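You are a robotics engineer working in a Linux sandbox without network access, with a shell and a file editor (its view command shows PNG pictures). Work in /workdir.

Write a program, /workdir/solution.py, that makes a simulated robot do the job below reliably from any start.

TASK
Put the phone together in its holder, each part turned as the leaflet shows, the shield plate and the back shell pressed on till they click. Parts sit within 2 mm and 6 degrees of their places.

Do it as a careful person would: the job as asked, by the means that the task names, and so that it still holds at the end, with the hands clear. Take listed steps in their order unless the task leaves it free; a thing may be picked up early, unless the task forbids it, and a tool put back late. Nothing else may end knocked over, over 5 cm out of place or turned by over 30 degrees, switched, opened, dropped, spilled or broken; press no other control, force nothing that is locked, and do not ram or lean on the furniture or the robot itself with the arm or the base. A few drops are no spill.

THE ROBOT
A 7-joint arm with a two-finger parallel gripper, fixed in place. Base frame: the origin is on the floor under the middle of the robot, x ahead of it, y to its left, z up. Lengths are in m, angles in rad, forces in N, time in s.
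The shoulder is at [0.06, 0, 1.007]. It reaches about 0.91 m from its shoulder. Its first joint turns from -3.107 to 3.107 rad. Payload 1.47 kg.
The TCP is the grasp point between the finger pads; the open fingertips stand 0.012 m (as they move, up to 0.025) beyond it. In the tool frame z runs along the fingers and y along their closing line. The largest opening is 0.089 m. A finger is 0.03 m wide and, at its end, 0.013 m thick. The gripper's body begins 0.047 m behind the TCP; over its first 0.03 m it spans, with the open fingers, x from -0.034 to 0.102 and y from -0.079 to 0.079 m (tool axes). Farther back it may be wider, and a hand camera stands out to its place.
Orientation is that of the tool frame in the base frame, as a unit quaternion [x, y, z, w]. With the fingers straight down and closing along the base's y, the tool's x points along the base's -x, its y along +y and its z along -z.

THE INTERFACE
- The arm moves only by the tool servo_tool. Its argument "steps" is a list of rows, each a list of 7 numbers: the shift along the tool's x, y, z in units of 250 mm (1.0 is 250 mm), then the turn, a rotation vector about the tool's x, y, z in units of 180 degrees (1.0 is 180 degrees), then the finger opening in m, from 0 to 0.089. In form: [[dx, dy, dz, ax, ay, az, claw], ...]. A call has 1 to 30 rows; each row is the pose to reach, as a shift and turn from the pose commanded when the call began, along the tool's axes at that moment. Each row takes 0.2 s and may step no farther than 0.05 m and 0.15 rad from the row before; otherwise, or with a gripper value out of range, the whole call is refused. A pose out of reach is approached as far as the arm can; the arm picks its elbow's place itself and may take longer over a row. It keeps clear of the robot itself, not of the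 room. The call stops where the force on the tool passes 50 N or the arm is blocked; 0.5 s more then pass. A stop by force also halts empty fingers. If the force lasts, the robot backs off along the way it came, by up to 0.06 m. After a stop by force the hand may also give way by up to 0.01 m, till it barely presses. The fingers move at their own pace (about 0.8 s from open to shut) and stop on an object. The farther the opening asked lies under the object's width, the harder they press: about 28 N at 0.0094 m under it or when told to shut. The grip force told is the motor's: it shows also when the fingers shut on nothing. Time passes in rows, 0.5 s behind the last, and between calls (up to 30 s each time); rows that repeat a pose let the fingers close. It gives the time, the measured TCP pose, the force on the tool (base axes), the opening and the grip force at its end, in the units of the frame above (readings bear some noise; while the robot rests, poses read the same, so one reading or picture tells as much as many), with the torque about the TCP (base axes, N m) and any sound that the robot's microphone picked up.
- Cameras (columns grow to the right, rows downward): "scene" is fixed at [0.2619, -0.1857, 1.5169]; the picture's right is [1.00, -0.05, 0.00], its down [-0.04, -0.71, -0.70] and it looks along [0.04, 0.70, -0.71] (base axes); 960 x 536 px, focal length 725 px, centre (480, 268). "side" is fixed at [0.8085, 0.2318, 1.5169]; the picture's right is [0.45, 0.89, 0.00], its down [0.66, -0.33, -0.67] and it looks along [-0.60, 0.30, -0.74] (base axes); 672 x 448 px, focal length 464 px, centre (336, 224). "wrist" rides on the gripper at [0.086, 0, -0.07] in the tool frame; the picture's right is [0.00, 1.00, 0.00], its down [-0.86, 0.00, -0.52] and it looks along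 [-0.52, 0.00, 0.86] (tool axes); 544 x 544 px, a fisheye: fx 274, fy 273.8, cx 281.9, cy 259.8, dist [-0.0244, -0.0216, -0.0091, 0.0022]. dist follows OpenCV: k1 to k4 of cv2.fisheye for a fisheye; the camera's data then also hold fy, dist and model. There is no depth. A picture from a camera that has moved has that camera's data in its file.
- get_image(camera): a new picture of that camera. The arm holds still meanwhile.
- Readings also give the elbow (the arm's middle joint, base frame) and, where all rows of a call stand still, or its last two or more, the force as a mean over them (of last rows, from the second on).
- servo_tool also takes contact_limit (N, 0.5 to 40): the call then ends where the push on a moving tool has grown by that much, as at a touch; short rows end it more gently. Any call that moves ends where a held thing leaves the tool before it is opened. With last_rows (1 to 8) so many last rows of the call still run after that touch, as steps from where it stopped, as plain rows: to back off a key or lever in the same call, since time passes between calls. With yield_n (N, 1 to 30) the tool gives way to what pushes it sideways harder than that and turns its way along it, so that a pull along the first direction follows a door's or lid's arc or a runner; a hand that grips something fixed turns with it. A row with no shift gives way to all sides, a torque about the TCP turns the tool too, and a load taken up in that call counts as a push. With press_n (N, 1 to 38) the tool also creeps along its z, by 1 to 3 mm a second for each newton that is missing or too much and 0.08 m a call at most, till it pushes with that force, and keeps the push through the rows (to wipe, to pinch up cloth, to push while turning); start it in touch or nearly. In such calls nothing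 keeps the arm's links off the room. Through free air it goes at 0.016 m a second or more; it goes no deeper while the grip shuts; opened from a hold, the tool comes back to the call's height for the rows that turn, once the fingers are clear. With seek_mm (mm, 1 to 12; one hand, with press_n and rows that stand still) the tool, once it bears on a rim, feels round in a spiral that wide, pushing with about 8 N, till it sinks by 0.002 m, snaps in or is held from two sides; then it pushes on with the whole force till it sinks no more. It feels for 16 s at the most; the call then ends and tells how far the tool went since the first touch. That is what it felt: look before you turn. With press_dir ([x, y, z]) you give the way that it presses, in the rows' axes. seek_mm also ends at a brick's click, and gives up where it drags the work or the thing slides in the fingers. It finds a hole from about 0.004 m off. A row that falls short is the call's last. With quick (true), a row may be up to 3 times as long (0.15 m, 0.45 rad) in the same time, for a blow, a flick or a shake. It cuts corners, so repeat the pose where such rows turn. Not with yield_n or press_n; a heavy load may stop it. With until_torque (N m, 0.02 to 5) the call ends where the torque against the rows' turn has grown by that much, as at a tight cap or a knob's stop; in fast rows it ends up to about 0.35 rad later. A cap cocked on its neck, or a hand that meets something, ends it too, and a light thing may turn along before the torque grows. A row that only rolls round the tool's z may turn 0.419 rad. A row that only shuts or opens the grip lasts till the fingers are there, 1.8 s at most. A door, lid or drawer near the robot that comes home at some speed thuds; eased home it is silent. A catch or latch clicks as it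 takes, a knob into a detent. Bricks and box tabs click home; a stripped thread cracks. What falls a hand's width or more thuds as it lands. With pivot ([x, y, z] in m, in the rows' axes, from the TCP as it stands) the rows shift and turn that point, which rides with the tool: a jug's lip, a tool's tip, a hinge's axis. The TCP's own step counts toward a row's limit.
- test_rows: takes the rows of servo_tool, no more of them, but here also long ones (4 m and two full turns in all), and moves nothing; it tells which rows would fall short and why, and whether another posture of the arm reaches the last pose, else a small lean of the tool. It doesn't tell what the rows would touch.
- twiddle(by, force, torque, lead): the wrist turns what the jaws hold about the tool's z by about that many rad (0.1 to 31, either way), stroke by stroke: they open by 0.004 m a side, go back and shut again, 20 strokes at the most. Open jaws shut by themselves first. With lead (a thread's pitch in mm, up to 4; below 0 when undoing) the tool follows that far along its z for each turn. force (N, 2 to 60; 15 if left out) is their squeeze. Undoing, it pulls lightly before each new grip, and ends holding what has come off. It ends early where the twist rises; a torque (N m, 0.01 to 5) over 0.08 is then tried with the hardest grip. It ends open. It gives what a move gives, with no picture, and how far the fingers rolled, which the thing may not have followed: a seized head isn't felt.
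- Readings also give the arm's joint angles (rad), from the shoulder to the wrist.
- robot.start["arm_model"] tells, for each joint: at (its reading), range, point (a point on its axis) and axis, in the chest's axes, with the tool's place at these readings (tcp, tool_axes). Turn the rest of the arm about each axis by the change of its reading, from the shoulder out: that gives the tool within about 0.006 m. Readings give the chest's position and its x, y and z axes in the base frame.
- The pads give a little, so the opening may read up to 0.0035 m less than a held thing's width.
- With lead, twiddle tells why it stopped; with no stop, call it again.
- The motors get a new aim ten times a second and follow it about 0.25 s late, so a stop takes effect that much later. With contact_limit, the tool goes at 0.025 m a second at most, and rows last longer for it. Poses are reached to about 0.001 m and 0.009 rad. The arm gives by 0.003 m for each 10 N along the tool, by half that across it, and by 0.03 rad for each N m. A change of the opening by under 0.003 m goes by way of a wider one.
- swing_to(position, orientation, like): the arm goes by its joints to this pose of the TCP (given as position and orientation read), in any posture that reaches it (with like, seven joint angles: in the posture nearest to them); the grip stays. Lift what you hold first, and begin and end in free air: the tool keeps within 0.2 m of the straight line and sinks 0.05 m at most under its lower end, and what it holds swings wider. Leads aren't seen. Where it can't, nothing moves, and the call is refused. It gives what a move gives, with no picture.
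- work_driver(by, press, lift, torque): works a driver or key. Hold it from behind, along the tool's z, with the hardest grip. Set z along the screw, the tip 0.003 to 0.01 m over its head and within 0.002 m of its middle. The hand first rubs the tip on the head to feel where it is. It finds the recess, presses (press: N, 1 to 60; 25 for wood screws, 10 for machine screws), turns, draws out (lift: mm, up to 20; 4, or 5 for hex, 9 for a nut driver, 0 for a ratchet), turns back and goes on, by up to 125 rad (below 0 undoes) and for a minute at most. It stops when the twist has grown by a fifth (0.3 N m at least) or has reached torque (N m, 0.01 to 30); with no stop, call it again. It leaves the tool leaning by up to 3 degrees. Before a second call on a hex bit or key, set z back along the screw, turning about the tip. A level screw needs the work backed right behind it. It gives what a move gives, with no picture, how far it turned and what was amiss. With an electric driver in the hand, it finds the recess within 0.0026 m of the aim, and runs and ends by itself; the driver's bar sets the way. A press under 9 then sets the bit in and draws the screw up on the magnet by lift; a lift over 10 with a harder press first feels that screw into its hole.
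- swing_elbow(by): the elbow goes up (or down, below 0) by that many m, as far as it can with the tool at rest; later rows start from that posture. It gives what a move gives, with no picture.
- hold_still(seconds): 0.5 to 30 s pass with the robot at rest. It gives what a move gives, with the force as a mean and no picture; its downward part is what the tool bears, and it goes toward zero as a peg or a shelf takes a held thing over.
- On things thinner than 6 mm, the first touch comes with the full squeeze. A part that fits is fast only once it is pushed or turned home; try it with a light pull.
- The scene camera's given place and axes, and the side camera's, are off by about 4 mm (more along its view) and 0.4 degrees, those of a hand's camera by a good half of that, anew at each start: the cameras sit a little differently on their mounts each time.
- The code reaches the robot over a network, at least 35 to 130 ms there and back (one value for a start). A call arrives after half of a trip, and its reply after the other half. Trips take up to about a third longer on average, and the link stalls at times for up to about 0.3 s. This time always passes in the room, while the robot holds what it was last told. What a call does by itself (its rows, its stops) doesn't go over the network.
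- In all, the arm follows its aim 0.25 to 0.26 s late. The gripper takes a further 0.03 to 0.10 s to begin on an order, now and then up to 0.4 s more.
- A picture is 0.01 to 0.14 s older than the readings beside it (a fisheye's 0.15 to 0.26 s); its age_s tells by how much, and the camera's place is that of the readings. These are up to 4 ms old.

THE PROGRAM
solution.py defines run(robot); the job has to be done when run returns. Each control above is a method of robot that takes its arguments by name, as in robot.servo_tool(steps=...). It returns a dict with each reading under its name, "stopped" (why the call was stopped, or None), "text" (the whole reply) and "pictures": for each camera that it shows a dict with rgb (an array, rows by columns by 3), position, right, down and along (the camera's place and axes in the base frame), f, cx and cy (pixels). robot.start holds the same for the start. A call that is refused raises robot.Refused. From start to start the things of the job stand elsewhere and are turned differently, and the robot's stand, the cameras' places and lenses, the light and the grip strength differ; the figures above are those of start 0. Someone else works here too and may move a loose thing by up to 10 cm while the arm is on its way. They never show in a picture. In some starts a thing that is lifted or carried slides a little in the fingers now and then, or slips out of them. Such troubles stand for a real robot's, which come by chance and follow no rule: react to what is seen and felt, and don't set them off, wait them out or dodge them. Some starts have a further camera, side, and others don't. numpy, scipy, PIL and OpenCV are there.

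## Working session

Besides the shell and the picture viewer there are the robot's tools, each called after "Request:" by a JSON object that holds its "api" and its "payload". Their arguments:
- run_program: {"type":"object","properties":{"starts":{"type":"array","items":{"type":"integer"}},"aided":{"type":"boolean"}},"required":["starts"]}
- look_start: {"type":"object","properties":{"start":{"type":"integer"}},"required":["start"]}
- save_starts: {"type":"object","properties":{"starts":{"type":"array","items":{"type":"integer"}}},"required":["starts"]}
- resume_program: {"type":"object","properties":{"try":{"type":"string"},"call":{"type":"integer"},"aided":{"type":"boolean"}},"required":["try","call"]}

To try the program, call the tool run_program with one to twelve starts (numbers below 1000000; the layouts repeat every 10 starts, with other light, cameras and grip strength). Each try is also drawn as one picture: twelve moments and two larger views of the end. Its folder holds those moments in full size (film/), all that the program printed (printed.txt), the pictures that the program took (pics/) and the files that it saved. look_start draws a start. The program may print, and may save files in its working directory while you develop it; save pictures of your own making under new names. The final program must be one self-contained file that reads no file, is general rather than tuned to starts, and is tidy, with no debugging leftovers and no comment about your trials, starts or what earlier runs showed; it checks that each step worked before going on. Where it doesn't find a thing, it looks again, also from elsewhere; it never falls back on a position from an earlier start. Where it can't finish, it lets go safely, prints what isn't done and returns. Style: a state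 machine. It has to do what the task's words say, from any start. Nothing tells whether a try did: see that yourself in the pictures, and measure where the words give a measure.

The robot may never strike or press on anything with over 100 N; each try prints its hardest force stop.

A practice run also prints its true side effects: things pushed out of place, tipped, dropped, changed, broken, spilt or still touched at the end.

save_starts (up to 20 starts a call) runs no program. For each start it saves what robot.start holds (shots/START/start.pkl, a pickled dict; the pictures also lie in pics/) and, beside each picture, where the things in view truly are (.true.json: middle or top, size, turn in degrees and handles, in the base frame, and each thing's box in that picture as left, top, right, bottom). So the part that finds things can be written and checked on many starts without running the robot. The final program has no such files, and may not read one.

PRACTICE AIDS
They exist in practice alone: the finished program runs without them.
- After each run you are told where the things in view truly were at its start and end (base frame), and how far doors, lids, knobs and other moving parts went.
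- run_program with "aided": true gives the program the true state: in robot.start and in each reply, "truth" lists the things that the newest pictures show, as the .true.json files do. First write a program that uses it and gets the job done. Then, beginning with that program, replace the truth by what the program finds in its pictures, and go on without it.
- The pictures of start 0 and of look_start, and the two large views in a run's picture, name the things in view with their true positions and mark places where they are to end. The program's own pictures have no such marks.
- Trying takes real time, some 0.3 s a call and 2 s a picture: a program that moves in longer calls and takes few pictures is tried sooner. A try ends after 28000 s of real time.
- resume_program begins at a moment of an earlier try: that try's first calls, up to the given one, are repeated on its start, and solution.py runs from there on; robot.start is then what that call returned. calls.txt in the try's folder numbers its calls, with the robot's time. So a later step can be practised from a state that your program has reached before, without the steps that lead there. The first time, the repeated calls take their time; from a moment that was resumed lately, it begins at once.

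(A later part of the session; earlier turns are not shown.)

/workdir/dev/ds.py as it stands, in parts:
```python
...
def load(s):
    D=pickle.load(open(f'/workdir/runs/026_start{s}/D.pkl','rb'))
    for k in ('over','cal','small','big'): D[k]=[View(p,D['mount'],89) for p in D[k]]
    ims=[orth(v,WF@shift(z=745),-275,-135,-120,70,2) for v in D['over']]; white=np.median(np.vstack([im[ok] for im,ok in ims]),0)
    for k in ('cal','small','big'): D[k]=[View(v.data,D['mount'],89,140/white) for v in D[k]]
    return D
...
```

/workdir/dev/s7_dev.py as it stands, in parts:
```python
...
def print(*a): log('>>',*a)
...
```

```bash
cd /workdir/dev && cat s3c_parts.py s5_plan.py
```

```text
# ---------------------------------------------------------------------------- finding parts

UPRIGHT = [np.eye(4)] * 4 + [turn(axis, a) for axis in "xy" for a in (-30, 30)]
OVERTURNED = [turn(axis, a) for axis in "xy" for a in (-80, 80)] + [turn("x", 180)] * 2


def usual_hues(material):
    return hues(np.array(COLOURS[material][0], float))


def likelihood(colours, material):
    """How densely a material gives these colours, with a floor for glare and the unforeseen."""
    middle = usual_hues(material)
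    spread = np.array([COLOURS[material][1], *[0.04 + 0.17 * np.hypot(*middle[1:])] * 2])
    distance = (((colours - middle) / spread).astype(np.float32) ** 2).sum(-1)
    return np.exp(-0.5 * distance) / np.float32(15.75 * spread.prod()) + 2.0


def material_of(patch):
    material, side = patch
    if material == "tray" and side != "top":
        return "shade"
    return material if material in COLOURS else "floor" if "floor" in material else "black"


@functools.cache
def skin(shape):
    """Points spread over a shape's outside, about its middle: their places, normals and materials."""
    pitch = np.sqrt(shape.size[0] * shape.size[1]) / 13
    points, normals, materials = [], [], []
    for side in [turn("x", a) for a in (0, 90, 180, 270)] + [turn("y", a) for a in (90, 270)]:
        patch, height = draw_flat(shape, side @ pose(-shape.middle), shape.size.max() / 2 + pitch, pitch)
        row, column = np.nonzero(patch)
        flat = (np.column_stack([column, row]) - len(patch) // 2) * pitch
        points.extend(apply(inverse(side), np.column_stack([flat, height[row, column]])))
        normals.extend([side[2, :3]] * len(row))
        materials.extend(shape.patches[k - 1][0] for k in patch[row, column])
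    return np.array(points, np.float32), np.array(normals, np.float32), np.array(materials)


class Overlook:
    """A level square of a view, with the odds that each pixel shows a material and not the known scene."""

    def __init__(self, view, bench, name, centre, half, pitch):
        self.eye = view.camera[:3, 3]
        self.focal = (self.eye[2] - centre[2]) / pitch
        self.centre = (self.eye - centre)[:2] / pitch + int(half / pitch)
        rgb, clear = from_above(view, centre, half, pitch)
        colours, names = hues(rgb), list(COLOURS)
        known, self.near = np.full(clear.shape, -1), np.zeros(clear.shape, np.float32)
        corners = apply(bench.mat, np.pad(rounded(-0.5, 0.5, -0.5, 0.5) * MAT_SIZE, ((0, 0), (0, 1))))
        outline = np.round((corners - centre)[:, :2] / pitch + int(half / pitch)).astype(np.int32)
        known[cv2.fillConvexPoly(np.zeros(clear.shape, np.uint8), outline, 1) > 0] = names.index("mat")
        for shape, where in bench.things(name):
            seen = np.diag([1.0, 1.0, -1.0, 1.0]) @ pose(-self.eye) @ where
            patch, near = rasterise(shape, seen, self.focal, self.centre, clear.shape)
            numbers = np.array([0] + [names.index(material_of(p)) for p in shape.patches])
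            known, self.near = np.where(near > self.near, numbers[patch], known), np.maximum(near, self.near)
        clear &= known >= 0
        usual = np.full(clear.shape, 2.0, np.float32)
        for number in np.unique(known[clear]):
            there = cv2.dilate((known == number).astype(np.uint8), np.ones((3, 3), np.uint8)) > 0
            usual[there] = np.maximum(usual[there], likelihood(colours[there], names[number]))

        _, normals, materials = skin(SHAPES[name])
        average = (np.mean([usual_hues(m) for m in materials[normals[:, 2] > 0.5]], 0) + usual_hues("tray")) / 2
        mask = clear.astype(np.float32)[..., None]
        wide = 0.25 * np.sqrt(SHAPES[name].size[:2].prod()) / pitch
        contrast = colours - blur(colours * mask, wide) / (blur(mask, wide) + 1e-3)
        strange = np.clip(12 / np.sqrt(usual), 1.0, 6.0)
        self.odds = np.array([clear * (np.clip(np.log(likelihood(colours, m) / usual), -2.5, 1.5)
                                       + np.clip(2.5 * strange * (contrast @ (usual_hues(m) - average)), -3, 3))
                              for m in np.unique(materials)], np.float32)
        self.odds[:, [0, -1]] = self.odds[:, :, [0, -1]] = 0

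    def cells(self, offsets):
        """Row and column of points that are given from the eye, and whether nothing known hides them."""
        depth = np.maximum(-offsets[..., 2:], 5.0)
        cells = np.clip(self.focal * offsets[..., :2] / depth + self.centre + 0.5, 0, len(self.near) - 1).astype(int)
        row, column = cells[..., 1], cells[..., 0]
        return row, column, (depth[..., 0] - 1.0) * self.near[row, column] < 1


class Search:
    """Makes guesses at a part's pose from its colours, leaving out what known things account for."""

    def __init__(self, bench, name, views, centre, half):
        self.shape = SHAPES[name]
        self.points, self.normals, materials = skin(self.shape)
        self.material = np.unique(materials, return_inverse=True)[1]
        centre = np.array([*centre[:2], bench.level + 8])
        room, pitch = half + self.shape.size.max() / 2 + 25, 0.55 + self.shape.size.max() / 150
        self.overlooks = [Overlook(view, bench, name, centre, room, pitch) for view in views]
        self.places = Relief(bench, centre, half, name, 2.0).points.reshape(-1, 3) + self.shape.size[2] * UP
        self.spread = 0.22 * np.sqrt(self.shape.size[:2].prod()) / pitch
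        self.level = bench.level

    def score(self, turns, middles):
        """Mean odds over the part's face and the views, for each of these attitudes and places."""
        total = np.zeros(len(turns))
        turned = self.points @ turns.transpose(0, 2, 1).astype(np.float32)
        for overlook in self.overlooks:
            offsets = (middles - overlook.eye).astype(np.float32)
            toward = -np.einsum("nij,ni->nj", turns, offsets) / np.linalg.norm(offsets, axis=1, keepdims=True)
            facing = toward @ self.normals.T
            which, point = np.nonzero(facing > 0.05)
            row, column, free = overlook.cells(turned[which, point] + offsets[which])
            odds = np.where(free, overlook.odds[self.material[point], row, column], -0.3)
            total += np.bincount(which, odds * facing[which, point], len(turns))
        return total / (len(self.overlooks) * (self.normals[:, 2] > 0.5).sum())

    def support(self, placed):
        return self.score(placed[None, :3, :3], apply(placed, self.shape.middle)[None])[0]

    def seeds(self, count):
        """Places, apart from each other, that have all of the part's colours round them."""
        shares = np.sqrt(np.bincount(self.material, self.normals[:, 2] + 1.2))
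        votes = 0
        for overlook in self.overlooks:
            cells = overlook.cells(self.places - overlook.eye)[:2]
            for share, odds in zip(shares, overlook.odds):
                votes = votes + share * np.sqrt(blur(np.maximum(odds - 1, 0), self.spread)[cells] + 1e-6)
        chosen = []
        for _ in range(count):
            chosen.append(self.places[np.argmax(votes)])
            votes[np.linalg.norm((self.places - chosen[-1])[:, :2], axis=1) < 0.5 * self.shape.size.max() + 6] = -1
        return chosen

    def guesses(self, seed, attitudes, level=False):
        """Lets many guesses wander uphill from a seed, dropping the worse; returns a few unlike ones."""
        free = 0.0 if level else 1.0
        dice = np.random.default_rng(0)
        turns = np.array([(turn("z", yaw + 5 * k) @ attitude)[:3, :3]
                          for k, attitude in enumerate(attitudes) for yaw in range(0, 360, 20)])
        middles, scores = np.tile(seed, (len(turns), 1)), np.full(len(turns), -np.inf)
        size = 1.2 + self.shape.size.max() / 14
        for keep, tries, stride in ((70, 8, 1), (36, 10, 0.7), (20, 16, 0.5), (12, 24, 0.35), (10, 30, 0.2)):
            count = len(turns) * tries
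            wobble = Rotation.from_rotvec(dice.normal(0, 0.16 * stride, (count, 3)) * [free, free, 1]).as_matrix()
            new_turns = wobble @ np.repeat(turns, tries, 0)
            new_middles = np.repeat(middles, tries, 0) + dice.normal(0, stride, (count, 3)) * [size, size, 3 * free]
            lowest = self.level + 0.4 * np.abs(new_turns[:, 2]) @ self.shape.size
            new_middles[:, 2] = np.maximum(new_middles[:, 2], lowest)
            new_scores = self.score(new_turns, new_middles)
            best = new_scores.reshape(-1, tries).argmax(1) + tries * np.arange(len(turns))
            better = new_scores[best] > scores
            for old, new in ((turns, new_turns), (middles, new_middles), (scores, new_scores)):
                old[better] = new[best[better]]
            order = np.argsort(-scores)[:keep]
            turns, middles, scores = turns[order], middles[order], scores[order]
        unlike = [k for k in range(len(turns)) if all(np.trace(turns[j].T @ turns[k]) < 2.7 for j in range(k))]
        return [(scores[k], pose(middles[k], Rotation.from_matrix(turns[k]).as_rotvec()) @ pose(-self.shape.middle))
                for k in unlike[:3]]


def flipped(name, placed):
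    middle = pose(SHAPES[name].middle)
    return placed @ middle @ turn("z", 180) @ inverse(middle)


def fit(bench, name, guess, views, spread=None, coarse=True):
    """Refines a guess at a part's pose, within a spread if one is given; returns the pose and its misfit."""
    shape = SHAPES[name]
    step = 1.5 if shape.size.max() > 50 else 1.0
    others = [(other, where) for other, where in bench.things(name)
              if np.linalg.norm((where - guess)[:3, 3]) < (np.linalg.norm(other.size) + shape.size.max()) / 2 + 20]
    placed, matches = refine(shape, guess, views, (2 * step, step) if coarse else (step,),
                             None if spread is None else (guess, spread), others)
    return placed, misfit(matches)


def rests(bench, name, placed):
    """Whether a part at this pose bears on something known, neither sunk in it nor in the air."""
    shape = SHAPES[name]
    points = apply(placed, skin(shape)[0] + shape.middle)
    ground = Relief(bench, apply(placed, shape.middle), shape.size.max() / 2 + 12, name)
    return np.percentile(points[:, 2] - ground.at(points, -2), 3) > -2 and (points[:, 2] - ground.at(points, 2)).min() < 2.5


def lies_flat(bench, name, placed):
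    """The level pose on what is under a part, if the measured pose is about that; else None."""
    shape = SHAPES[name]
    middle = apply(placed, shape.middle)
    level = pose(middle) @ turn("z", heading(placed)) @ pose(-shape.middle)
    under = Relief(bench, middle, shape.size[:2].min() / 4, name).heights.max() - level[2, 3]
    rise = shape.size[:2].max() * np.sin(np.radians(min(lean(placed), 90)))
    return level @ shift(z=under) if abs(under) < 2.2 and rise < 2.6 + shape.size.max() / 30 else None


def locate(bench, name, views, centre, half):
    """Searches a square for a part, the likely places first. Returns its pose or None."""
    search = Search(bench, name, views, centre, half)
    shape, limit = SHAPES[name], MISFIT_LIMIT[name]

    def guesses():
        if np.abs(bench.stands[name][:2, 3] - centre[:2]).max() < half:
            yield search.guesses(apply(bench.stands[name], shape.middle), UPRIGHT[:4], level=True)[:2]
        for seed in search.seeds(4):
            yield sorted(search.guesses(seed, UPRIGHT) + search.guesses(seed, OVERTURNED), key=lambda g: -g[0])[:3]

    found = []
    for group in guesses():
        for score, guess in group:
            if score > 0:
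                placed, left = fit(bench, name, guess, views)
                if left < limit and search.support(placed) > 0 and rests(bench, name, placed):
                    found.append((left + 0.3 * limit * (lean(placed) > 100), left, placed))
        if any(left < 0.8 * limit and lies_flat(bench, name, placed) is not None for _, left, placed in found):
            break
    if not found:
        return None
    _, left, placed = min(found, key=lambda entry: entry[0])
    other, other_left = fit(bench, name, flipped(name, placed), views)
    return other if other_left < 0.95 * left and rests(bench, name, other) else placed


def seat_error(bench, name):
    """How far a part is from its seat: sideways, in degrees of turn, and upward at its highest corner."""
    shape, off = SHAPES[name], inverse(bench.seat(name)) @ bench.parts[name]
    turned = 0.0 if name == MOTOR else wrap(2 * heading(off)) / 2 if name == CAMERA else heading(off)
    rim = skin(shape)[0] + shape.middle
    return np.linalg.norm(apply(off, shape.middle)[:2] - shape.middle[:2]), turned, (apply(off, rim) - rim)[:, 2].max()


def seated(bench, name):
    sideways, turned, high = seat_error(bench, name)
    return name != SIM and sideways < 1.3 and abs(turned) < 3.5 and high < (3.5 if name in (SHIELD, SHELL) else 1.5)


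# ---------------------------------------------------------------------------- planning grips

FINGER_HALF, FINGER_THICK = 15.0, 13.0
FULL_DEPTH, SURE_DEPTH, LEAST_DEPTH = 7.5, 6.5, 0.6
LOWEST_TILT, HIGHEST_TILT = -30.0, 65.0
SIM_AHEAD = 22.0
BODY = np.array(np.meshgrid(np.linspace(-36, 104, 11), np.linspace(-81, 81, 11), [-43])).reshape(3, -1).T


@dataclasses.dataclass
class Grip:
    """A way to take a part and where to put it. `held` is the part's pose in the tool's axes."""
    tool: np.ndarray
    held: np.ndarray
    width: float
    opening: float
    depth: float
    cost: float
    target: np.ndarray = None


@functools.cache
def hand_points(shut, opened):
    """Points on the hand, in the tool's axes, as the fingers go from one opening to the other."""
    across = np.linspace(shut / 2, opened / 2 + FINGER_THICK, 9)
    x, y, z = np.meshgrid(np.linspace(-FINGER_HALF, FINGER_HALF, 13), [*across, *-across], [0, -5, -12, -24])
    outside = (z == 0) | (np.abs(x) == FINGER_HALF) | (np.abs(y) == across[-1])
    return np.vstack([np.column_stack([x[outside], y[outside], z[outside] + tip_reach(shut)]), BODY])


def clearance(ground, points, margin=1.0):
    return (points[..., 2] - ground.at(points, margin)).min(-1)


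def roomy(bench, tool):
    """Whether the wrist can take this pose, with the hand over the mat or just beyond it."""
    slant = abs(tilt_of(tool)) + abs(roll_of(tool))
    spread = np.abs(apply(inverse(bench.mat) @ tool, BODY)[:, :2]).max(0)
    return (abs(swivel(tool)) <= (MOST_SWIVEL if slant < 36 else 100) and tilt_of(tool) > LOWEST_TILT - 1
            and (spread < np.divide(MAT_SIZE, 2) + (90, 40)).all())


def squared(bench, name, placed):
    """The ways to name a part's axes: a round part has several, with its y level."""
    if name != MOTOR:
        return [placed]
    if lean(placed) < 1:
        return [pose(placed[:3, 3]) @ turn("z", heading(bench.frame) + spin) for spin in (0, 30, 60)]
    return [placed @ turn("z", np.degrees(np.arctan2(placed[2, 1], placed[2, 0])))]


def grips(bench, name, placed, quarters=range(4), offsets=None):
    """All the ways to close the fingers on two sides of a part, each as deep as there is room."""
    shape = SHAPES[name]
    middle = apply(placed, shape.middle)
    ground = Relief(bench, middle, 150, name)
    stand = min(bench.stands.values(), key=lambda top: np.linalg.norm(top[:3, 3] - middle))[:3, 3]
    on_stand = lean(placed) < 1 and abs(placed[2, 3] - stand[2]) < 1
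    for (rank, part), quarter in itertools.product(enumerate(squared(bench, name, placed)), quarters):
        square = part @ turn("z", 90 * quarter) @ turn("x", 180)
        width, length = shape.size[1 - quarter % 2], shape.size[quarter % 2]
        reach = FINGER_HALF + length / 2 - 3
        aheads = np.arange(-(reach // 2), reach // 2 + 1) * 2.0 if offsets is None else np.array(offsets)
        aheads = aheads[np.abs(aheads) < 30]
        for tilt in [0] if lean(placed) < 1 else np.arange(LOWEST_TILT, 41, 5 if lean(placed) < 100 else 30):
            tool = pointing_down(middle, facing_of(square), tilt, roll_of(square))
            if width > WIDE_OPEN - 10 or abs(roll_of(square)) > 30 or not roomy(bench, tool):
                continue
            edges = apply(inverse(tool) @ part, skin(shape)[0] + shape.middle)
            sides = [edges[sign * edges[:, 1] > width / 2 - 4] for sign in (-1, 1)]
            for aside, gap in itertools.product({0.0, on_stand * (stand - middle) @ tool[:3, 1]}, (3.5, 1.5)):
                opening = width + 2 * (abs(aside) + gap)
                if opening > WIDE_OPEN:
                    continue
                advances = np.arange(-6, shape.size[2] / 2 + FULL_DEPTH + 0.1, 0.5) - tip_reach(width)
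                shifts = np.stack(np.broadcast_arrays(-aheads[:, None], aside, advances), -1)
                points = apply(tool, hand_points(width, round(opening, 1)))
                room = clearance(ground, points + (shifts @ tool[:3, :3].T)[:, :, None])
                for ahead, ways, rooms in zip(aheads, shifts, room):
                    last = np.argmax(np.append(rooms, -1) < 0) - 1
                    way = ways[last] + min(rooms[last], 0.5) * UP
                    pinched = [side[(np.abs(side[:, 0] + ahead) < FINGER_HALF)
                                    & (side[:, 2] - way[2] < tip_reach(width))] for side in sides]
                    if last < 0 or min(map(len, pinched)) < 3:
                        continue
                    depth = tip_reach(width) + way[2] - max(side[:, 2].min() for side in pinched)
                    cover = min(np.ptp(side[:, 0]) for side in pinched)
                    cost = (6 * max(0, 2.4 - depth) + 0.6 * max(0, FULL_DEPTH + 0.8 - depth) + 0.4 * max(0, 8 - cover)
                            + 0.06 * abs(ahead) + 0.3 * max(0, abs(ahead) - 10) + 0.15 * abs(aside) + 2 / gap
                            + 0.015 * abs(tilt) + 0.02 * width + (swivel(tool) / 170) ** 4 + 0.4 * (rank > 0))
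                    if depth >= LEAST_DEPTH:
                        held = inverse(tool @ pose(way * [1, 0, 1])) @ part
                        yield Grip(tool @ pose(way), held, width, opening, depth, cost)


def release_pose(ground, name, grip, target, gap=0.5):
    """The lowest tool pose that has the held part over a target, as level as the wrist allows."""
    shape = SHAPES[name]
    square = target @ inverse(grip.held)
    tool = pointing_down([0, 0, 0], facing_of(square), np.clip(tilt_of(square), LOWEST_TILT, HIGHEST_TILT))
    tool[:3, 3] = apply(target, shape.middle) - apply(tool @ grip.held, shape.middle)
    part = apply(tool @ grip.held, skin(shape)[0] + shape.middle)
    room = min(clearance(ground, apply(tool, hand_points(grip.width, grip.width + 6))), clearance(ground, part, 0))
    return shift(z=gap - room) @ tool


def best_grip(bench, name, ways, targets, most_lean, most_drop):
    """The cheapest of these grips that also brings the part down on one of the targets."""
    best, least = None, np.inf
    ways = sorted(ways, key=lambda way: way.cost)
    for target in targets:
        ground = Relief(bench, target[:3, 3], 150, name)
        for way in itertools.takewhile(lambda way: way.cost < least, ways):
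            tool = release_pose(ground, name, way, target)
            let_go = tool @ way.held
            drop = apply(let_go, SHAPES[name].corners)[:, 2].min() - target[2, 3]
            cost = (way.cost + 0.4 * min(drop, most_drop - 5) + 0.1 * lean(let_go) + 0.01 * abs(tilt_of(tool))
                    + (swivel(tool) / 170) ** 4)
            if cost < least and lean(let_go) <= most_lean and drop <= most_drop and roomy(bench, tool):
                best, least = dataclasses.replace(way, target=target), cost
    return best


def seat_grips(bench, name, placed):
    """Grips that suit the seat; the sim carrier is held by its head, nose first."""
    return grips(bench, name, placed, [1], [SIM_AHEAD]) if name == SIM else grips(bench, name, placed)


def free_stand(bench, name):
    """A pose on a free stand, the part's own if possible, in which the fingers can reach well down its sides."""
    own = bench.stands[name]
    for stand in sorted(bench.stands.values(), key=lambda top: np.linalg.norm(top - own)):
        for placed in (stand, stand @ turn("z", 90)):
            outline = apply(placed, skin(SHAPES[name])[0] + SHAPES[name].middle) * [1, 1, 0] + stand[2, 3] * UP
            if (clearance(Relief(bench, stand[:3, 3], 80, name), outline, 3) > -0.3
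                    and any(way.depth > SURE_DEPTH for way in seat_grips(bench, name, placed))):
                return placed
    return None


def free_spot(bench, name, near):
    """A level place on a tray or the mat, close by and as far as need be from any edge or thing."""
    ground = Relief(bench, near, 130, name, 2.0)
    points = ground.points
    even = (ground.at(points, 2) - ground.at(points, -2) < 0.2) & (ground.heights < bench.level + 3)
    even &= (np.abs(apply(inverse(bench.mat), points)[..., :2]) < np.divide(MAT_SIZE, 2) - 20).all(-1)
    room = 2.0 * cv2.distanceTransform(np.pad(even, 1).astype(np.uint8), cv2.DIST_L2, 5)[1:-1, 1:-1]
    worth = np.minimum(room, SHAPES[name].size.max() / 2 + 22) - 0.06 * np.linalg.norm(points - near, axis=-1)
    return pose(points.reshape(-1, 3)[np.argmax(worth)]) @ turn("z", heading(bench.frame))


def plan_grip(bench, name, failed=()):
    """The next move with a part: to its seat if it can be held well, else to a stand, else onto its back."""
    def untried(ways):
        return [way for way in ways if all(np.abs(way.tool - tool)[:3, :3].max() > 0.15 for tool in failed)]

    placed, seat = bench.parts[name], [bench.seat(name)]
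    near = name != SIM and bench.in_frame(placed)
    direct = untried(seat_grips(bench, name, placed)) if lean(placed) < (30 if near else 1) else []
    grip = best_grip(bench, name, [way for way in direct if near or way.depth > SURE_DEPTH], seat, 3, 20)
    if grip is None:
        ways, stand = untried(grips(bench, name, placed)), free_stand(bench, name)
        if stand is not None and lean(placed) < 60:
            grip = best_grip(bench, name, ways, [stand], 3, 6)
        if grip is None and lean(placed) < 1:
            grip = best_grip(bench, name, direct, seat, 3, 20)
        if grip is None:
            spot = free_spot(bench, name, placed[:3, 3])
            grip = best_grip(bench, name, ways, [spot @ turn("z", a) for a in (0, 60, -60, 120, -120, 180)], 100, 30)
    return grip
```

```bash
cd /workdir/dev && cat s7_dev.py x0.py x1.py eng.py build.sh; ls ../runs | tail -20
```

```text
# ---- DEV ONLY
import pickle,time,traceback
np.set_printoptions(precision=2,suppress=True,linewidth=170)
WF=pose((283,467,0))@turn('z',-45)
def wp(T): p=apply(inverse(WF),T[:3,3]); return f'({p[0]:.1f},{p[1]:.1f},{p[2]-700:.1f}|{wrap(heading(T)+45):.0f}/{lean(T):.0f})'
def rel(A,B): return twist(inverse(A)@B)*[1,1,1,57.3,57.3,57.3]
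LOG=open('log.txt','w'); _print=print; CALLS=[0]; PICS=[0]
def log(*a): _print(*a,file=LOG,flush=True)
def print(*a): log('>>',*a)
_fit,_locate,_plan,_seated=fit,locate,plan_grip,seated; DEPTH=[0]
def fit(bench,name,guess,views,spread=None,coarse=True):
    r=_fit(bench,name,guess,views,spread,coarse)
    if not DEPTH[0]: log('    fit',len(views),wp(r[0]),f'q{r[1]:.2f}',rel(guess,r[0]))
    return r
def locate(bench,name,*a):
    DEPTH[0]+=1; r=_locate(bench,name,*a); DEPTH[0]-=1; log('    locate',name,r if r is None else wp(r)); return r
def plan_grip(bench,name,*a):
    g=_plan(bench,name,*a)
    log('    plan',g and f'f{wrap(facing_of(g.tool)+45):.0f} t{tilt_of(g.tool):.0f} r{roll_of(g.tool):.0f} a{apply(g.held,SHAPES[name].middle)[0]:.0f} d{g.depth:.1f} o{g.opening-g.width:.0f} > {wp(g.target)}'); return g
def seated(bench,name):
    r=_seated(bench,name)
    if bench.in_frame(bench.parts[name]): log('    SEAT',name,r,np.array(seat_error(bench,name)),rel(bench.seat(name),bench.parts[name]))
    return r
_send,_look,_grip,_settle,_push=Hand.send,Hand.look,Hand.grip,Hand.settle,Hand.push
def send(h,path,**o):
    c=h.clicks; r=_send(h,path,**o)
    if not r: log('    STOP',h.reading['stopped'],wp(h.pose),h.force)
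    elif np.abs(h.force).max()>12: log('    FORCE',h.force,wp(h.pose))
    if h.reading.get('heard'): log('    heard',h.reading.get('heard'),round(h.tip_height,1),h.force)
    return r
def look(h):
    v=_look(h); PICS[0]+=1; pickle.dump((v.data,v.mount,h.opening,h.gain,h.pose),open(f'v{PICS[0]:03d}.pkl','wb')); return v
def grip(h,claw,rest=1):
    r=_grip(h,claw,rest); log(f'    grip {claw:.1f} -> {h.opening:.1f} {h.reading["grasp_force"]}N tip {h.tip_height:.1f}',h.force); return r
def settle(h,goal,*a):
    t=h.reading['clock']; r=_settle(h,goal,*a); log('    settle',r,rel(goal,h.pose),h.force,f'{h.reading["clock"]-t:.0f}s'); return r
def push(h,*a):
    r=_push(h,*a); log('    push',r,wp(h.pose),round(h.tip_height,1),h.force); return r
Hand.send,Hand.look,Hand.grip,Hand.settle,Hand.push=send,look,grip,settle,push
class Counting:
    def __init__(s,r): s.r=r; s.start=r.start; s.Refused=r.Refused
    def __getattr__(s,k):
        CALLS[0]+=1; return getattr(s.r,k)
def snapshot(A,state):
    d={k:v for k,v in A.__dict__.items() if k not in('hand','wide_views','bench','grip') and not callable(v)}
    d['bench']=A.bench and {k:({z:t[1] for z,t in v.items()} if k=='trays' else v) for k,v in A.bench.__dict__.items()}
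    d['grip']=A.grip and dict(A.grip.__dict__); d['hand']={k:v for k,v in A.hand.__dict__.items() if k not in('robot','reading')}; d['state']=state
    pickle.dump(d,open(f's{CALLS[0]:04d}_{state}.pkl','wb'))
def restore(A,path):
    d=pickle.load(open(path,'rb')); b,g,h,state=[d.pop(k) for k in('bench','grip','hand','state')]; A.__dict__.update(d); A.hand.__dict__.update(h)
    if b: A.bench=Bench.__new__(Bench); A.bench.__dict__.update(b); A.bench.trays={z:(tray_shape(z,TRAYS[z].values()),t) for z,t in b['trays'].items()}
    A.grip=g and Grip(**g); return getattr(A,state)
TRACE=[]
def traced(A,k):
    f=getattr(Assembly,k)
    def g():
        log(f'{k} {A.name} call {CALLS[0]} pic {PICS[0]+1} t{A.hand.reading["clock"]:.0f}'); snapshot(A,k)
        if k=='next_part': TRACE.append('|'+str(A.name)[:3]+':')
        elif k!='part_done': TRACE.append({'inspect':'i','pick':'p','set_down':'s','lay_in':'l'}.get(k,'<'+k+'>'))
        return f(A)
    g.__name__=k; return g
RESUME=None
def run(robot):
    robot=Counting(robot)
    if RESUME: robot.start=dict(robot.start,pictures={c:robot.r.get_image(camera=c)['pictures'][c] for c in('scene','wrist')})
    A=Assembly(robot)
    for k in STATES: setattr(A,k,traced(A,k))
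    if RESUME: A.find_bench=restore(A,RESUME)
    if 'hook' in globals(): hook(A)
    try: A.run()
    except Exception: _print(traceback.format_exc()[-700:]); log(traceback.format_exc())
    _print(''.join(TRACE),'LEFT' if A.left else 'OK',A.left[:1],f'cpu {time.process_time():.0f}')
STATES=[k for k in 'find_bench calibrate survey next_part inspect search pick back_off lost set_down lay_in press insert push_home part_done finish nudge drag review recover'.split() if hasattr(Assembly,k)]
def begin(robot,path):
    robot.start=dict(robot.start,pictures={c:robot.get_image(camera=c)['pictures'][c] for c in('scene','wrist')})
    A=Assembly(robot); restore(A,'/workdir/runs/'+path); return A,A.hand,A.bench
def extra(h): return [l for l in h.reading['text'].split('\n') if not l.split(':')[0] in ('clock','position','orientation','contact_force','ft_torque','grip_width','grasp_force','joint angles','elbow','chest position','chest axes',"joints allow a turn about the tool's z of")]
def tip(h,B): return apply(inverse(B.frame)@h.pose,[0,0,tip_reach(h.opening)])
def see(A,name,n=2):
    B=A.bench; S=B.seat(name); P,q=fit(B,name,S@shift(z=1),A.look_round(S[:3,3],n)); _print('SEE',rel(S,P),round(q,2)); return P
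def run(robot):
    A,h,B=begin(robot,'029_start42/s0415_press.pkl'); F=B.frame
    def note(): return f' {tip(h,B)[2]:.1f}/{h.reading.get("mean force",h.force)[2]:.1f}'+('*'+str(h.reading['heard']) if h.reading.get('heard') else '')
    def rub(x,y,wig,force):
        h.claw=0; G=pointing_down(apply(F,[x,y,10.5+tip_reach(0)]),heading(F)+180); o=f'R{x},{y}:'
        h.travel(shift(z=8)@G,A.cruise-8); h.move(G,step=3); 
        h.send([h.aim]*4,press_n=2.5); o+=note()+str(tip(h,B)[:2]); o+=f' aim-pose {rel(h.aim,h.pose)[:3]}'
        for dx,dy in wig:
            h.aim=h.pose; h.send([shift(*(F[:3,:3]@[dx*k/3,dy*k/3,0]))@h.aim for k in (1,2,3)],press_n=2.5); o+=note()+f'({tip(h,B)[0]-x:.1f},{tip(h,B)[1]-y:.1f})'
        h.aim=h.pose; h.send([h.aim]*6,press_n=force); o+=' F'+note()
        h.aim=h.pose; h.send([shift(z=6)@h.aim]*2); _print(o+' UP'+note(),h.reading['clock'])
    W=[(0,1.5),(0,-3),(0,1.5),(1.5,0),(-3,0),(1.5,0)]
    rub(-38,-4,W,5); rub(38,0,W,5); see(A,SHIELD); rub(0,0,[],8);  rub(0,0,W,8); see(A,SHIELD); rub(-45,-8,[],5); rub(45,0,[],5); rub(0,0,[],25); see(A,SHIELD)
    _print(h.reading['text'][-300:])
import pickle,time,sys,json,os
for _f in ['s1_geom.py','s2_models.py','s3_vis.py','s3b_bench.py','s3c_parts.py','s4_arm.py','s5_plan.py']:
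    if os.path.exists('/workdir/dev/'+_f): exec(compile(open('/workdir/dev/'+_f).read(),_f,'exec'))
from viz import mont,save,gam,grid
WF=pose((283,467,0))@turn('z',-45)
def lv(s,n,mount=None,run='005'):
    d=pickle.load(open(f'/workdir/runs/{run}_start{s}/{n}.pkl','rb')); v=View(d['pictures']['wrist'],mount,d['read']['grip_width']*1000); v.read=d['read']; return v
def u8(x): return np.clip(x,0,255).astype(np.uint8)
def orth(v,T,x0,x1,y0,y1,res):
    xs=np.arange(x0,x1,res)+res/2; ys=np.arange(y1,y0,-res)-res/2
    P=np.stack([*np.meshgrid(xs,ys),np.zeros((len(ys),len(xs)))],-1)
    return v.sample(apply(inverse(v.camera)@T,P))
def gridmm(im,x0,x1,y0,y1,res,step=5): return grid(im,x0/1e3,x1/1e3,y0/1e3,y1/1e3,res/1e3,step/1e3)
from PIL import Image
import glob
np.set_printoptions(precision=2,suppress=True,linewidth=170)
def lp(f,mount=None,opening=89):
    d=json.load(open(f[:-4]+'.json')); d['rgb']=np.array(Image.open(f).convert('RGB')); return View(d,mount,opening)
def wt(T): return twist(inverse(WF)@T)*[1,1,1,57.3,57.3,57.3]
def wp(T): p=apply(inverse(WF),T[:3,3]); return f'({p[0]:.1f},{p[1]:.1f},{p[2]-700:.1f}|{wrap(heading(T)+45):.0f}/{lean(T):.0f})'
def lview(run,k):
    d,m,o,g,p=pickle.load(open(f'/workdir/runs/{run}/v{k:03d}.pkl','rb')); v=View(d,m,o,g); v.tool=p; return v
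def lsnap(run,call):
    f=sorted(glob.glob(f'/workdir/runs/{run}/s{call:04d}_*.pkl'))[0]; d=pickle.load(open(f,'rb')); b=d['bench']
    B=Bench.__new__(Bench); B.__dict__.update(b); B.trays={z:(tray_shape(z,TRAYS[z].values()),t) for z,t in b['trays'].items()}; return B,d
def rel(A,B): return twist(inverse(A)@B)*[1,1,1,57.3,57.3,57.3]
#!/bin/bash
cd /workdir/dev; cat $(ls s1_geom.py s2_models.py s3_vis.py s3b_bench.py s3c_parts.py s4_arm.py s5_plan.py 2>/dev/null) "$@" > ../solution.py
023_start42
024_start42
025_start42
026_start100
026_start101
026_start103
026_start104
026_start105
026_start106
026_start107
026_start108
026_start109
027_start2
028_start100
028_start42
029_start100
029_start42
030_start42
031_start42
032_start42
```

```bash
cd /workdir/runs && ls 032_start42 | head -30; cat 032_start42/printed.txt | head -60; tail -30 032_start42/calls.txt | cut -c1-220
```

```text
calls.txt
film
film.png
log.txt
pics
printed.txt
solution.py
v001.pkl
v002.pkl
v003.pkl
v004.pkl
v005.pkl
v006.pkl
R-38,-4: 9.1/1.4[-37.96  -6.05] aim-pose [-0.02 -2.11  1.42] 9.3/2.5(0.3,-0.8) 9.2/1.6(0.2,-3.6) 9.1/4.0(0.1,-3.2) 9.4/0.5(2.0,-2.8) 9.4/2.4(0.1,-2.1) 9.4/3.0(-0.1,-1.9) F 9.3/4.8 UP 13.0/-1.1 662.7
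R38,0: 9.3/2.5[39.2   0.95] aim-pose [-1.33  1.01  1.22] 9.2/3.3(1.2,1.4) 9.0/1.9(1.3,-1.4) 8.2/2.6*snap(0.9,0.7) 8.1/3.0(1.2,0.6) 8.0/3.9(1.2,0.7) 8.0/3.9(0.9,-0.1) F 7.9/4.7 UP 12.3/-0.4 677.0
SEE [-0.67  0.45  0.89 -1.86  0.44 -0.11] 0.51
R0,0: 8.1/2.2[ 0.43 -0.22] aim-pose [-0.44 -0.11  2.42] F 8.1/7.7 UP 9.7/0.4*pop 700.6
R0,0: 7.8/2.6[0.08 0.7 ] aim-pose [-0.09  0.81  2.72] 8.0/4.0(0.1,1.7) 8.0/2.0(0.3,0.2) 7.9/3.8(0.3,-0.0) 8.3/0.6(1.5,0.3) 8.2/2.3(-0.4,1.0) 8.1/3.3(-0.8,0.7) F 8.0/7.3 UP 9.7/-0.6 715.3
SEE [-0.12 -0.02  1.   -1.43  0.47 -0.42] 0.51
R-45,-8: 7.9/2.9[-44.14  -7.98] aim-pose [-0.79 -0.06  2.62] F 8.0/4.4 UP 11.3/0.1 739.1
R45,0: 7.9/2.4[45.63  1.16] aim-pose [-0.63  1.05  2.62] F 7.8/4.8 UP 12.0/0.4 747.1
R0,0: 8.1/2.4[0.05 0.49] aim-pose [-0.09  0.67  2.42] F 7.5/21.9 UP 7.6/15.8 754.7
SEE [-0.62  0.53  1.02 -1.95  0.49 -0.45] 0.54
02, 0.01]
grip_width: 0.0888
grasp_force: 0.0
joint angles: [1.0, 0.358, 0.182, 2.1, -0.093, 0.698, 1.161]
elbow: [0.1334, 0.1308, 1.262]
joints allow a turn about the tool's z of: [2.618, -4.887]
chest position: [-0.0, -0.0001, 1.0069]
chest axes: [[1.0, 0.0, 0.0], [0.0, 1.0, 0.0], [0.0, 0.0, 1.0]]
468 719.1 s get_image
469 720.0 s servo_tool
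470 724.6 s servo_tool
471 727.0 s servo_tool
472 727.1 s get_image
473 732.2 s servo_tool
474 733.6 s servo_tool
475 734.9 s servo_tool
476 736.3 s servo_tool
477 738.1 s servo_tool
478 739.1 s servo_tool
479 739.9 s servo_tool
480 741.7 s servo_tool
481 742.9 s servo_tool
482 744.3 s servo_tool
483 746.1 s servo_tool
484 747.1 s servo_tool
485 747.9 s servo_tool
486 749.3 s servo_tool
487 750.5 s servo_tool
488 751.9 s servo_tool
489 753.7 s servo_tool
490 754.7 s servo_tool
491 756.0 s servo_tool
492 758.5 s servo_tool
493 758.6 s get_image
494 759.5 s servo_tool
495 764.1 s servo_tool
496 766.5 s servo_tool
497 766.6 s get_image
```

```bash
cd /workdir/runs && grep -n -A60 "lay_in shield" 029_start42/log.txt | cut -c1-200 | head -90; echo ------; grep -n -A45 "lay_in shield" 029_start100/log.txt | cut -c1-200 | head -70
```

```text
151:lay_in shield plate call 373 pic 69 t601
152-    fit 1 (-1.5,-2.0,88.0|-0/1) q0.43 [-0.57  0.26  0.71 -0.33  0.36 -0.58]
153-    settle False [-0.11  1.22 -0.11 -0.11 -0.06 -0.1 ] [-0.4 -0.6  2.1] 24s
154-    grip 57.4 -> 57.2 0.0N tip 777.6 [ 0.  -0.2  0.2]
155-inspect shield plate call 409 pic 70 t635
156-    fit 2 (-0.7,-0.3,77.1|1/1) q0.48 [-0.54  0.03  1.86 -1.1  -0.11  0.91]
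157-    SEAT shield plate True [0.54 0.91 2.47] [-0.54  0.03  1.86 -1.1  -0.11  0.91]
158-press shield plate call 415 pic 72 t646
159-    heard snap 776.8 [-0.2 -1.1  3.3]
160-    FORCE [-2.6 -4.8 12.2] (-0.4,-1.3,100.9|-180/180)
161-    FORCE [-2.7 -6.4 14.1] (-0.6,-1.6,100.6|-180/180)
162-    push True (-0.6,-1.6,100.6|-180/180) 776.0 [-2.7 -6.4 14.1]
163-    heard pop 781.0 [ 0.  -0.5 -0.4]
164-part_done shield plate call 429 pic 72 t663
165->> The shield plate is in its place.
166-next_part back shell call 429 pic 72 t663
167-inspect back shell call 429 pic 72 t663
168-    fit 2 (210.9,57.4,53.4|0/1) q0.49 [ 0.34 -0.19 -0.    0.78  0.03  0.16]
169-pick back shell call 436 pic 74 t676
170-    plan f-180 t0 r-0 a0 d11.7 o7 > (-0.2,-0.3,73.3|0/0)
171-    fit 1 (211.4,57.7,53.4|0/0) q0.93 [ 0.51  0.34  0.   -0.03 -0.01 -0.3 ]
172-    settle True [ 0.23  0.14 -0.18  0.26  0.02  0.16] [0.2 0.2 0.3] 6s
173-    grip 52.0 -> 60.2 27.4N tip 745.9 [-0.5  1.  -0.2]
174-    fit 1 (211.2,57.4,53.4|0/0) q0.75 [ 0.29 -0.01 -0.01  0.35 -0.02 -0.42]
175-lay_in back shell call 452 pic 76 t699
176-    fit 1 (-1.0,-3.6,84.7|0/2) q0.86 [ 0.07 -0.17 -0.88  1.71 -0.56 -0.41]
177-    settle True [ 0.16 -0.01 -0.04  0.09  0.2  -0.16] [ 0.2 -0.1  0.5] 2s
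178-    grip 65.2 -> 64.9 0.0N tip 778.9 [ 1.  -0.2  0. ]
179-inspect back shell call 460 pic 77 t711
180-    fit 2 (0.0,-0.3,76.2|1/0) q0.44 [ 0.19 -0.04  2.97  0.16  0.29  1.24]
181-    SEAT back shell True [0.2  1.24 3.38] [ 0.19 -0.04  2.97  0.16  0.29  1.24]
182-press back shell call 467 pic 79 t722
183-    FORCE [-0.9 -4.8 14.4] (-0.6,-1.1,104.0|180/180)
184-    push True (-0.6,-1.1,104.0|180/180) 779.4 [-0.9 -4.8 14.4]
185-inspect back shell call 480 pic 79 t739
186-    fit 2 (-0.4,-0.2,74.7|0/0) q0.41 [-0.46  0.18 -1.51 -0.16 -0.04 -1.11]
187-    SEAT back shell True [0.3  0.13 1.76] [-0.28  0.13  1.46 -0.    0.26  0.13]
188-press back shell call 486 pic 81 t750
189-    heard snap 777.9 [-0.2 -0.6  1.6]
190-    FORCE [-2.  -6.8 15. ] (-0.1,-2.3,102.2|-180/180)
191-    push True (-0.1,-2.3,102.2|-180/180) 777.6 [-2.  -6.8 15. ]
192-part_done back shell call 501 pic 81 t768
193->> The back shell is in its place.
194-next_part sim carrier call 501 pic 81 t768
195-inspect sim carrier call 501 pic 81 t768
196-    fit 2 (-214.9,-104.9,44.9|-2/2) q0.18 [-0.07 -0.32  0.45 -2.01 -0.05  0.05]
197-pick sim carrier call 508 pic 83 t781
198-    plan f88 t0 r-0 a0 d2.0 o7 > (-164.6,-100.0,53.4|0/0)
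199-    fit 1 (-215.0,-104.8,44.4|-2/0) q0.21 [-0.1  -0.    0.   -0.02  0.   -0.35]
200-    settle False [-0.02 -0.24 -0.82 -0.11 -0.04  0.04] [ 0.  -1.2  2.8] 6s
201-    push True (-215.4,-104.9,70.2|88/180) 745.3 [ 0.1 -3.1  5.6]
202-    grip 13.7 -> 17.4 13.6N tip 745.0 [-0.3 -1.3  7.1]
203-set_down sim carrier call 524 pic 84 t799
204-    settle True [-0.51 -0.46  0.11 -0.15  0.02 -0.28] [0.6 0.2 0.1] 2s
205-    grip 22.4 -> 22.3 0.0N tip 754.3 [ 0.2 -0.2 -0.5]
206-inspect sim carrier call 531 pic 84 t809
207-    fit 2 (-164.6,-100.0,53.5|-1/1) q0.23 [-0.06  0.07  0.05 -0.76 -1.05 -1.69]
208-pick sim carrier call 538 pic 86 t820
209-    plan f89 t0 r-0 a22 d10.3 o7 > (-45.9,-18.3,69.9|0/0)
210-    fit 1 (-164.7,-100.0,53.4|-1/0) q0.23 [-0.04 -0.05  0.   -0.01 -0.    0.1 ]
211-    settle True [ 0.55  0.25  0.18 -0.3   0.13  0.18] [1.2 0.2 2.9] 6s
------
228:lay_in shield plate call 585 pic 97 t938
229-    fit 1 (-0.2,-0.8,83.1|0/0) q0.53 [-0.82  0.25 -4.74 -0.12  0.28 -0.17]
230-    settle True [-0.15  0.16 -0.49  0.09  0.23 -0.14] [-0.4 -0.2  3. ] 13s
231-    grip 57.7 -> 57.3 0.0N tip 776.8 [-0.7 -0.2  0.7]
232-inspect shield plate call 608 pic 98 t961
233-    fit 2 (-0.3,-0.3,77.0|0/2) q0.59 [-0.23  0.03  2.07 -1.91  0.21  0.02]
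234-    SEAT shield plate True [0.23 0.01 3.15] [-0.23  0.03  2.07 -1.91  0.21  0.02]
235-press shield plate call 614 pic 100 t971
236-    heard snap 776.4 [-0.2  0.4  1.9]
237-    FORCE [-2.6 -5.2 12.9] (-1.3,1.2,100.7|-180/180)
238-    FORCE [-2.3 -3.4 13.6] (-1.3,1.2,100.6|-180/180)
239-    FORCE [-2.9 -4.3 14.6] (-1.3,1.2,100.6|-180/180)
240-    push True (-1.3,1.2,100.6|-180/180) 776.0 [-2.9 -4.3 14.6]
241-part_done shield plate call 630 pic 100 t989
242->> The shield plate is in its place.
243-next_part back shell call 630 pic 100 t989
244-inspect back shell call 630 pic 100 t989
245-    fit 2 (205.0,61.7,53.4|-0/1) q0.46 [0.01 0.12 0.24 1.08 0.58 0.02]
246-pick back shell call 637 pic 102 t1002
247-    plan f180 t0 r-0 a0 d11.7 o7 > (-0.0,-0.3,73.0|0/0)
248-    fit 1 (205.4,61.6,53.2|-1/0) q0.95 [ 0.34 -0.06  0.   -0.04 -0.05 -0.28]
249-    settle True [-0.42  0.43  0.17 -0.34  0.39  0.21] [-0.4 -0.1  0.8] 1s
250-    grip 52.0 -> 60.0 22.2N tip 745.5 [0.  0.4 2. ]
251-    fit 1 (204.9,62.5,53.2|-0/1) q0.73 [-0.13  0.37  0.03 -0.78 -0.06 -0.11]
252-lay_in back shell call 647 pic 104 t1020
253-    fit 1 (-1.5,0.8,87.8|-0/0) q0.79 [-0.26 -0.39 -0.08  1.12 -0.29 -0.13]
254-    settle False [ 0.26  0.09 -1.   -0.29 -0.17  0.15] [ 2.6 -0.6  3.9] 23s
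255-    grip 65.0 -> 65.3 0.0N tip 776.7 [-0.3 -0.5  0.1]
256-inspect back shell call 683 pic 105 t1054
257-    fit 2 (-0.0,-0.1,74.6|0/0) q0.47 [ 0.03  0.17  1.58 -0.26  0.24  0.08]
258-    SEAT back shell True [0.18 0.08 1.98] [ 0.03  0.17  1.58 -0.26  0.24  0.08]
259-press back shell call 690 pic 107 t1065
260-    heard snap 777.9 [-0.6 -0.9  3.5]
261-    FORCE [-0.5 -4.3 12.6] (-0.8,-0.1,102.2|-180/180)
262-    FORCE [-3.1 -5.7 14.8] (-0.9,-0.1,102.2|-180/180)
263-    push True (-0.9,-0.1,102.2|-180/180) 777.6 [-3.1 -5.7 14.8]
264-part_done back shell call 704 pic 107 t1082
265->> The back shell is in its place.
266-next_part sim carrier call 704 pic 107 t1082
267-inspect sim carrier call 704 pic 107 t1082
268-    fit 2 (-182.7,-110.8,44.7|2/2) q0.21 [ 0.03 -0.29  0.52 -1.72 -0.29  0.01]
269-pick sim carrier call 711 pic 109 t1095
270-    plan f92 t0 r-0 a16 d2.0 o7 > (-164.3,-101.0,53.2|-0/0)
271-    fit 1 (-182.8,-111.1,44.2|2/0) q0.30 [-0.03 -0.33  0.01 -0.07  0.   -0.08]
272-    settle False [-0.09 -0.37 -1.06 -0.18 -0.45 -0.07] [-1.   0.2  4.1] 6s
273-    push True (-182.4,-126.9,70.2|92/180) 745.3 [-1.2  0.4  4.7]
```

```bash
cd /workdir && ls shots | head -30; ls shots/0/pics; python3 -c "
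import json
d=json.load(open([__import__('glob').glob('shots/0/pics/*scene*.true.json')][0][0]))
print(json.dumps(d)[:1800])"; cat runs/032_start42/calls.txt | sed -n 1,3p; ls runs/029_start42 | grep -v pkl
```

```text
0
1
10
11
12
13
14
15
16
17
18
19
2
3
4
5
6
7
8
9
000_scene.json
000_scene.png
000_scene.true.json
000_side.json
000_side.png
000_side.true.json
000_wrist.json
000_wrist.png
000_wrist.true.json
{"time_s": 0.0, "things": [{"name": "logic board", "centre": [0.143, 0.658, 0.753], "size": [0.034, 0.038, 0.003], "yaw": -49.0, "tilt": 25, "foot_top_z": [0.745, 0.762], "box": [361, 214, 391, 240]}, {"name": "camera block", "centre": [0.187, 0.601, 0.751], "size": [0.026, 0.012, 0.006], "yaw": -46.0, "tilt": 90, "foot_top_z": [0.745, 0.757], "box": [397, 245, 411, 260]}, {"name": "port board", "centre": [0.086, 0.616, 0.755], "size": [0.02, 0.038, 0.002], "yaw": -34.0, "tilt": 0, "foot_top_z": [0.754, 0.756], "box": [325, 237, 349, 255]}, {"name": "coin motor", "centre": [0.094, 0.557, 0.747], "size": [0.01, 0.01, 0.004], "yaw": -21.0, "tilt": 0, "foot_top_z": [0.745, 0.749], "box": [336, 274, 343, 281]}, {"name": "small loudspeaker", "centre": [0.144, 0.578, 0.752], "size": [0.02, 0.038, 0.003], "yaw": -66.0, "tilt": 36, "foot_top_z": [0.745, 0.759], "box": [361, 259, 388, 269]}, {"name": "pouch cell", "centre": [0.341, 0.236, 0.756], "size": [0.065, 0.052, 0.004], "yaw": -45.0, "tilt": 0, "foot_top_z": [0.754, 0.758], "box": [495, 434, 565, 498]}, {"name": "sim carrier", "centre": [0.075, 0.518, 0.746], "size": [0.017, 0.027, 0.003], "yaw": -43.0, "tilt": 2, "foot_top_z": [0.744, 0.748], "box": [313, 291, 334, 307]}, {"name": "shield plate", "centre": [0.41, 0.303, 0.755], "size": [0.124, 0.052, 0.001], "yaw": -44.0, "tilt": 0, "foot_top_z": [0.754, 0.755], "box":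 [528, 379, 633, 457]}, {"name": "back shell", "centre": [0.471, 0.366, 0.756], "size": [0.132, 0.06, 0.004], "yaw": -45.0, "tilt": 0, "foot_top_z": [0.754, 0.758], "box": [568, 331, 675, 412]}]}
1 7.2 s servo_tool
2 7.3 s get_image
3 12.0 s servo_tool
calls.txt
film
film.png
log.txt
pics
printed.txt
solution.py
```

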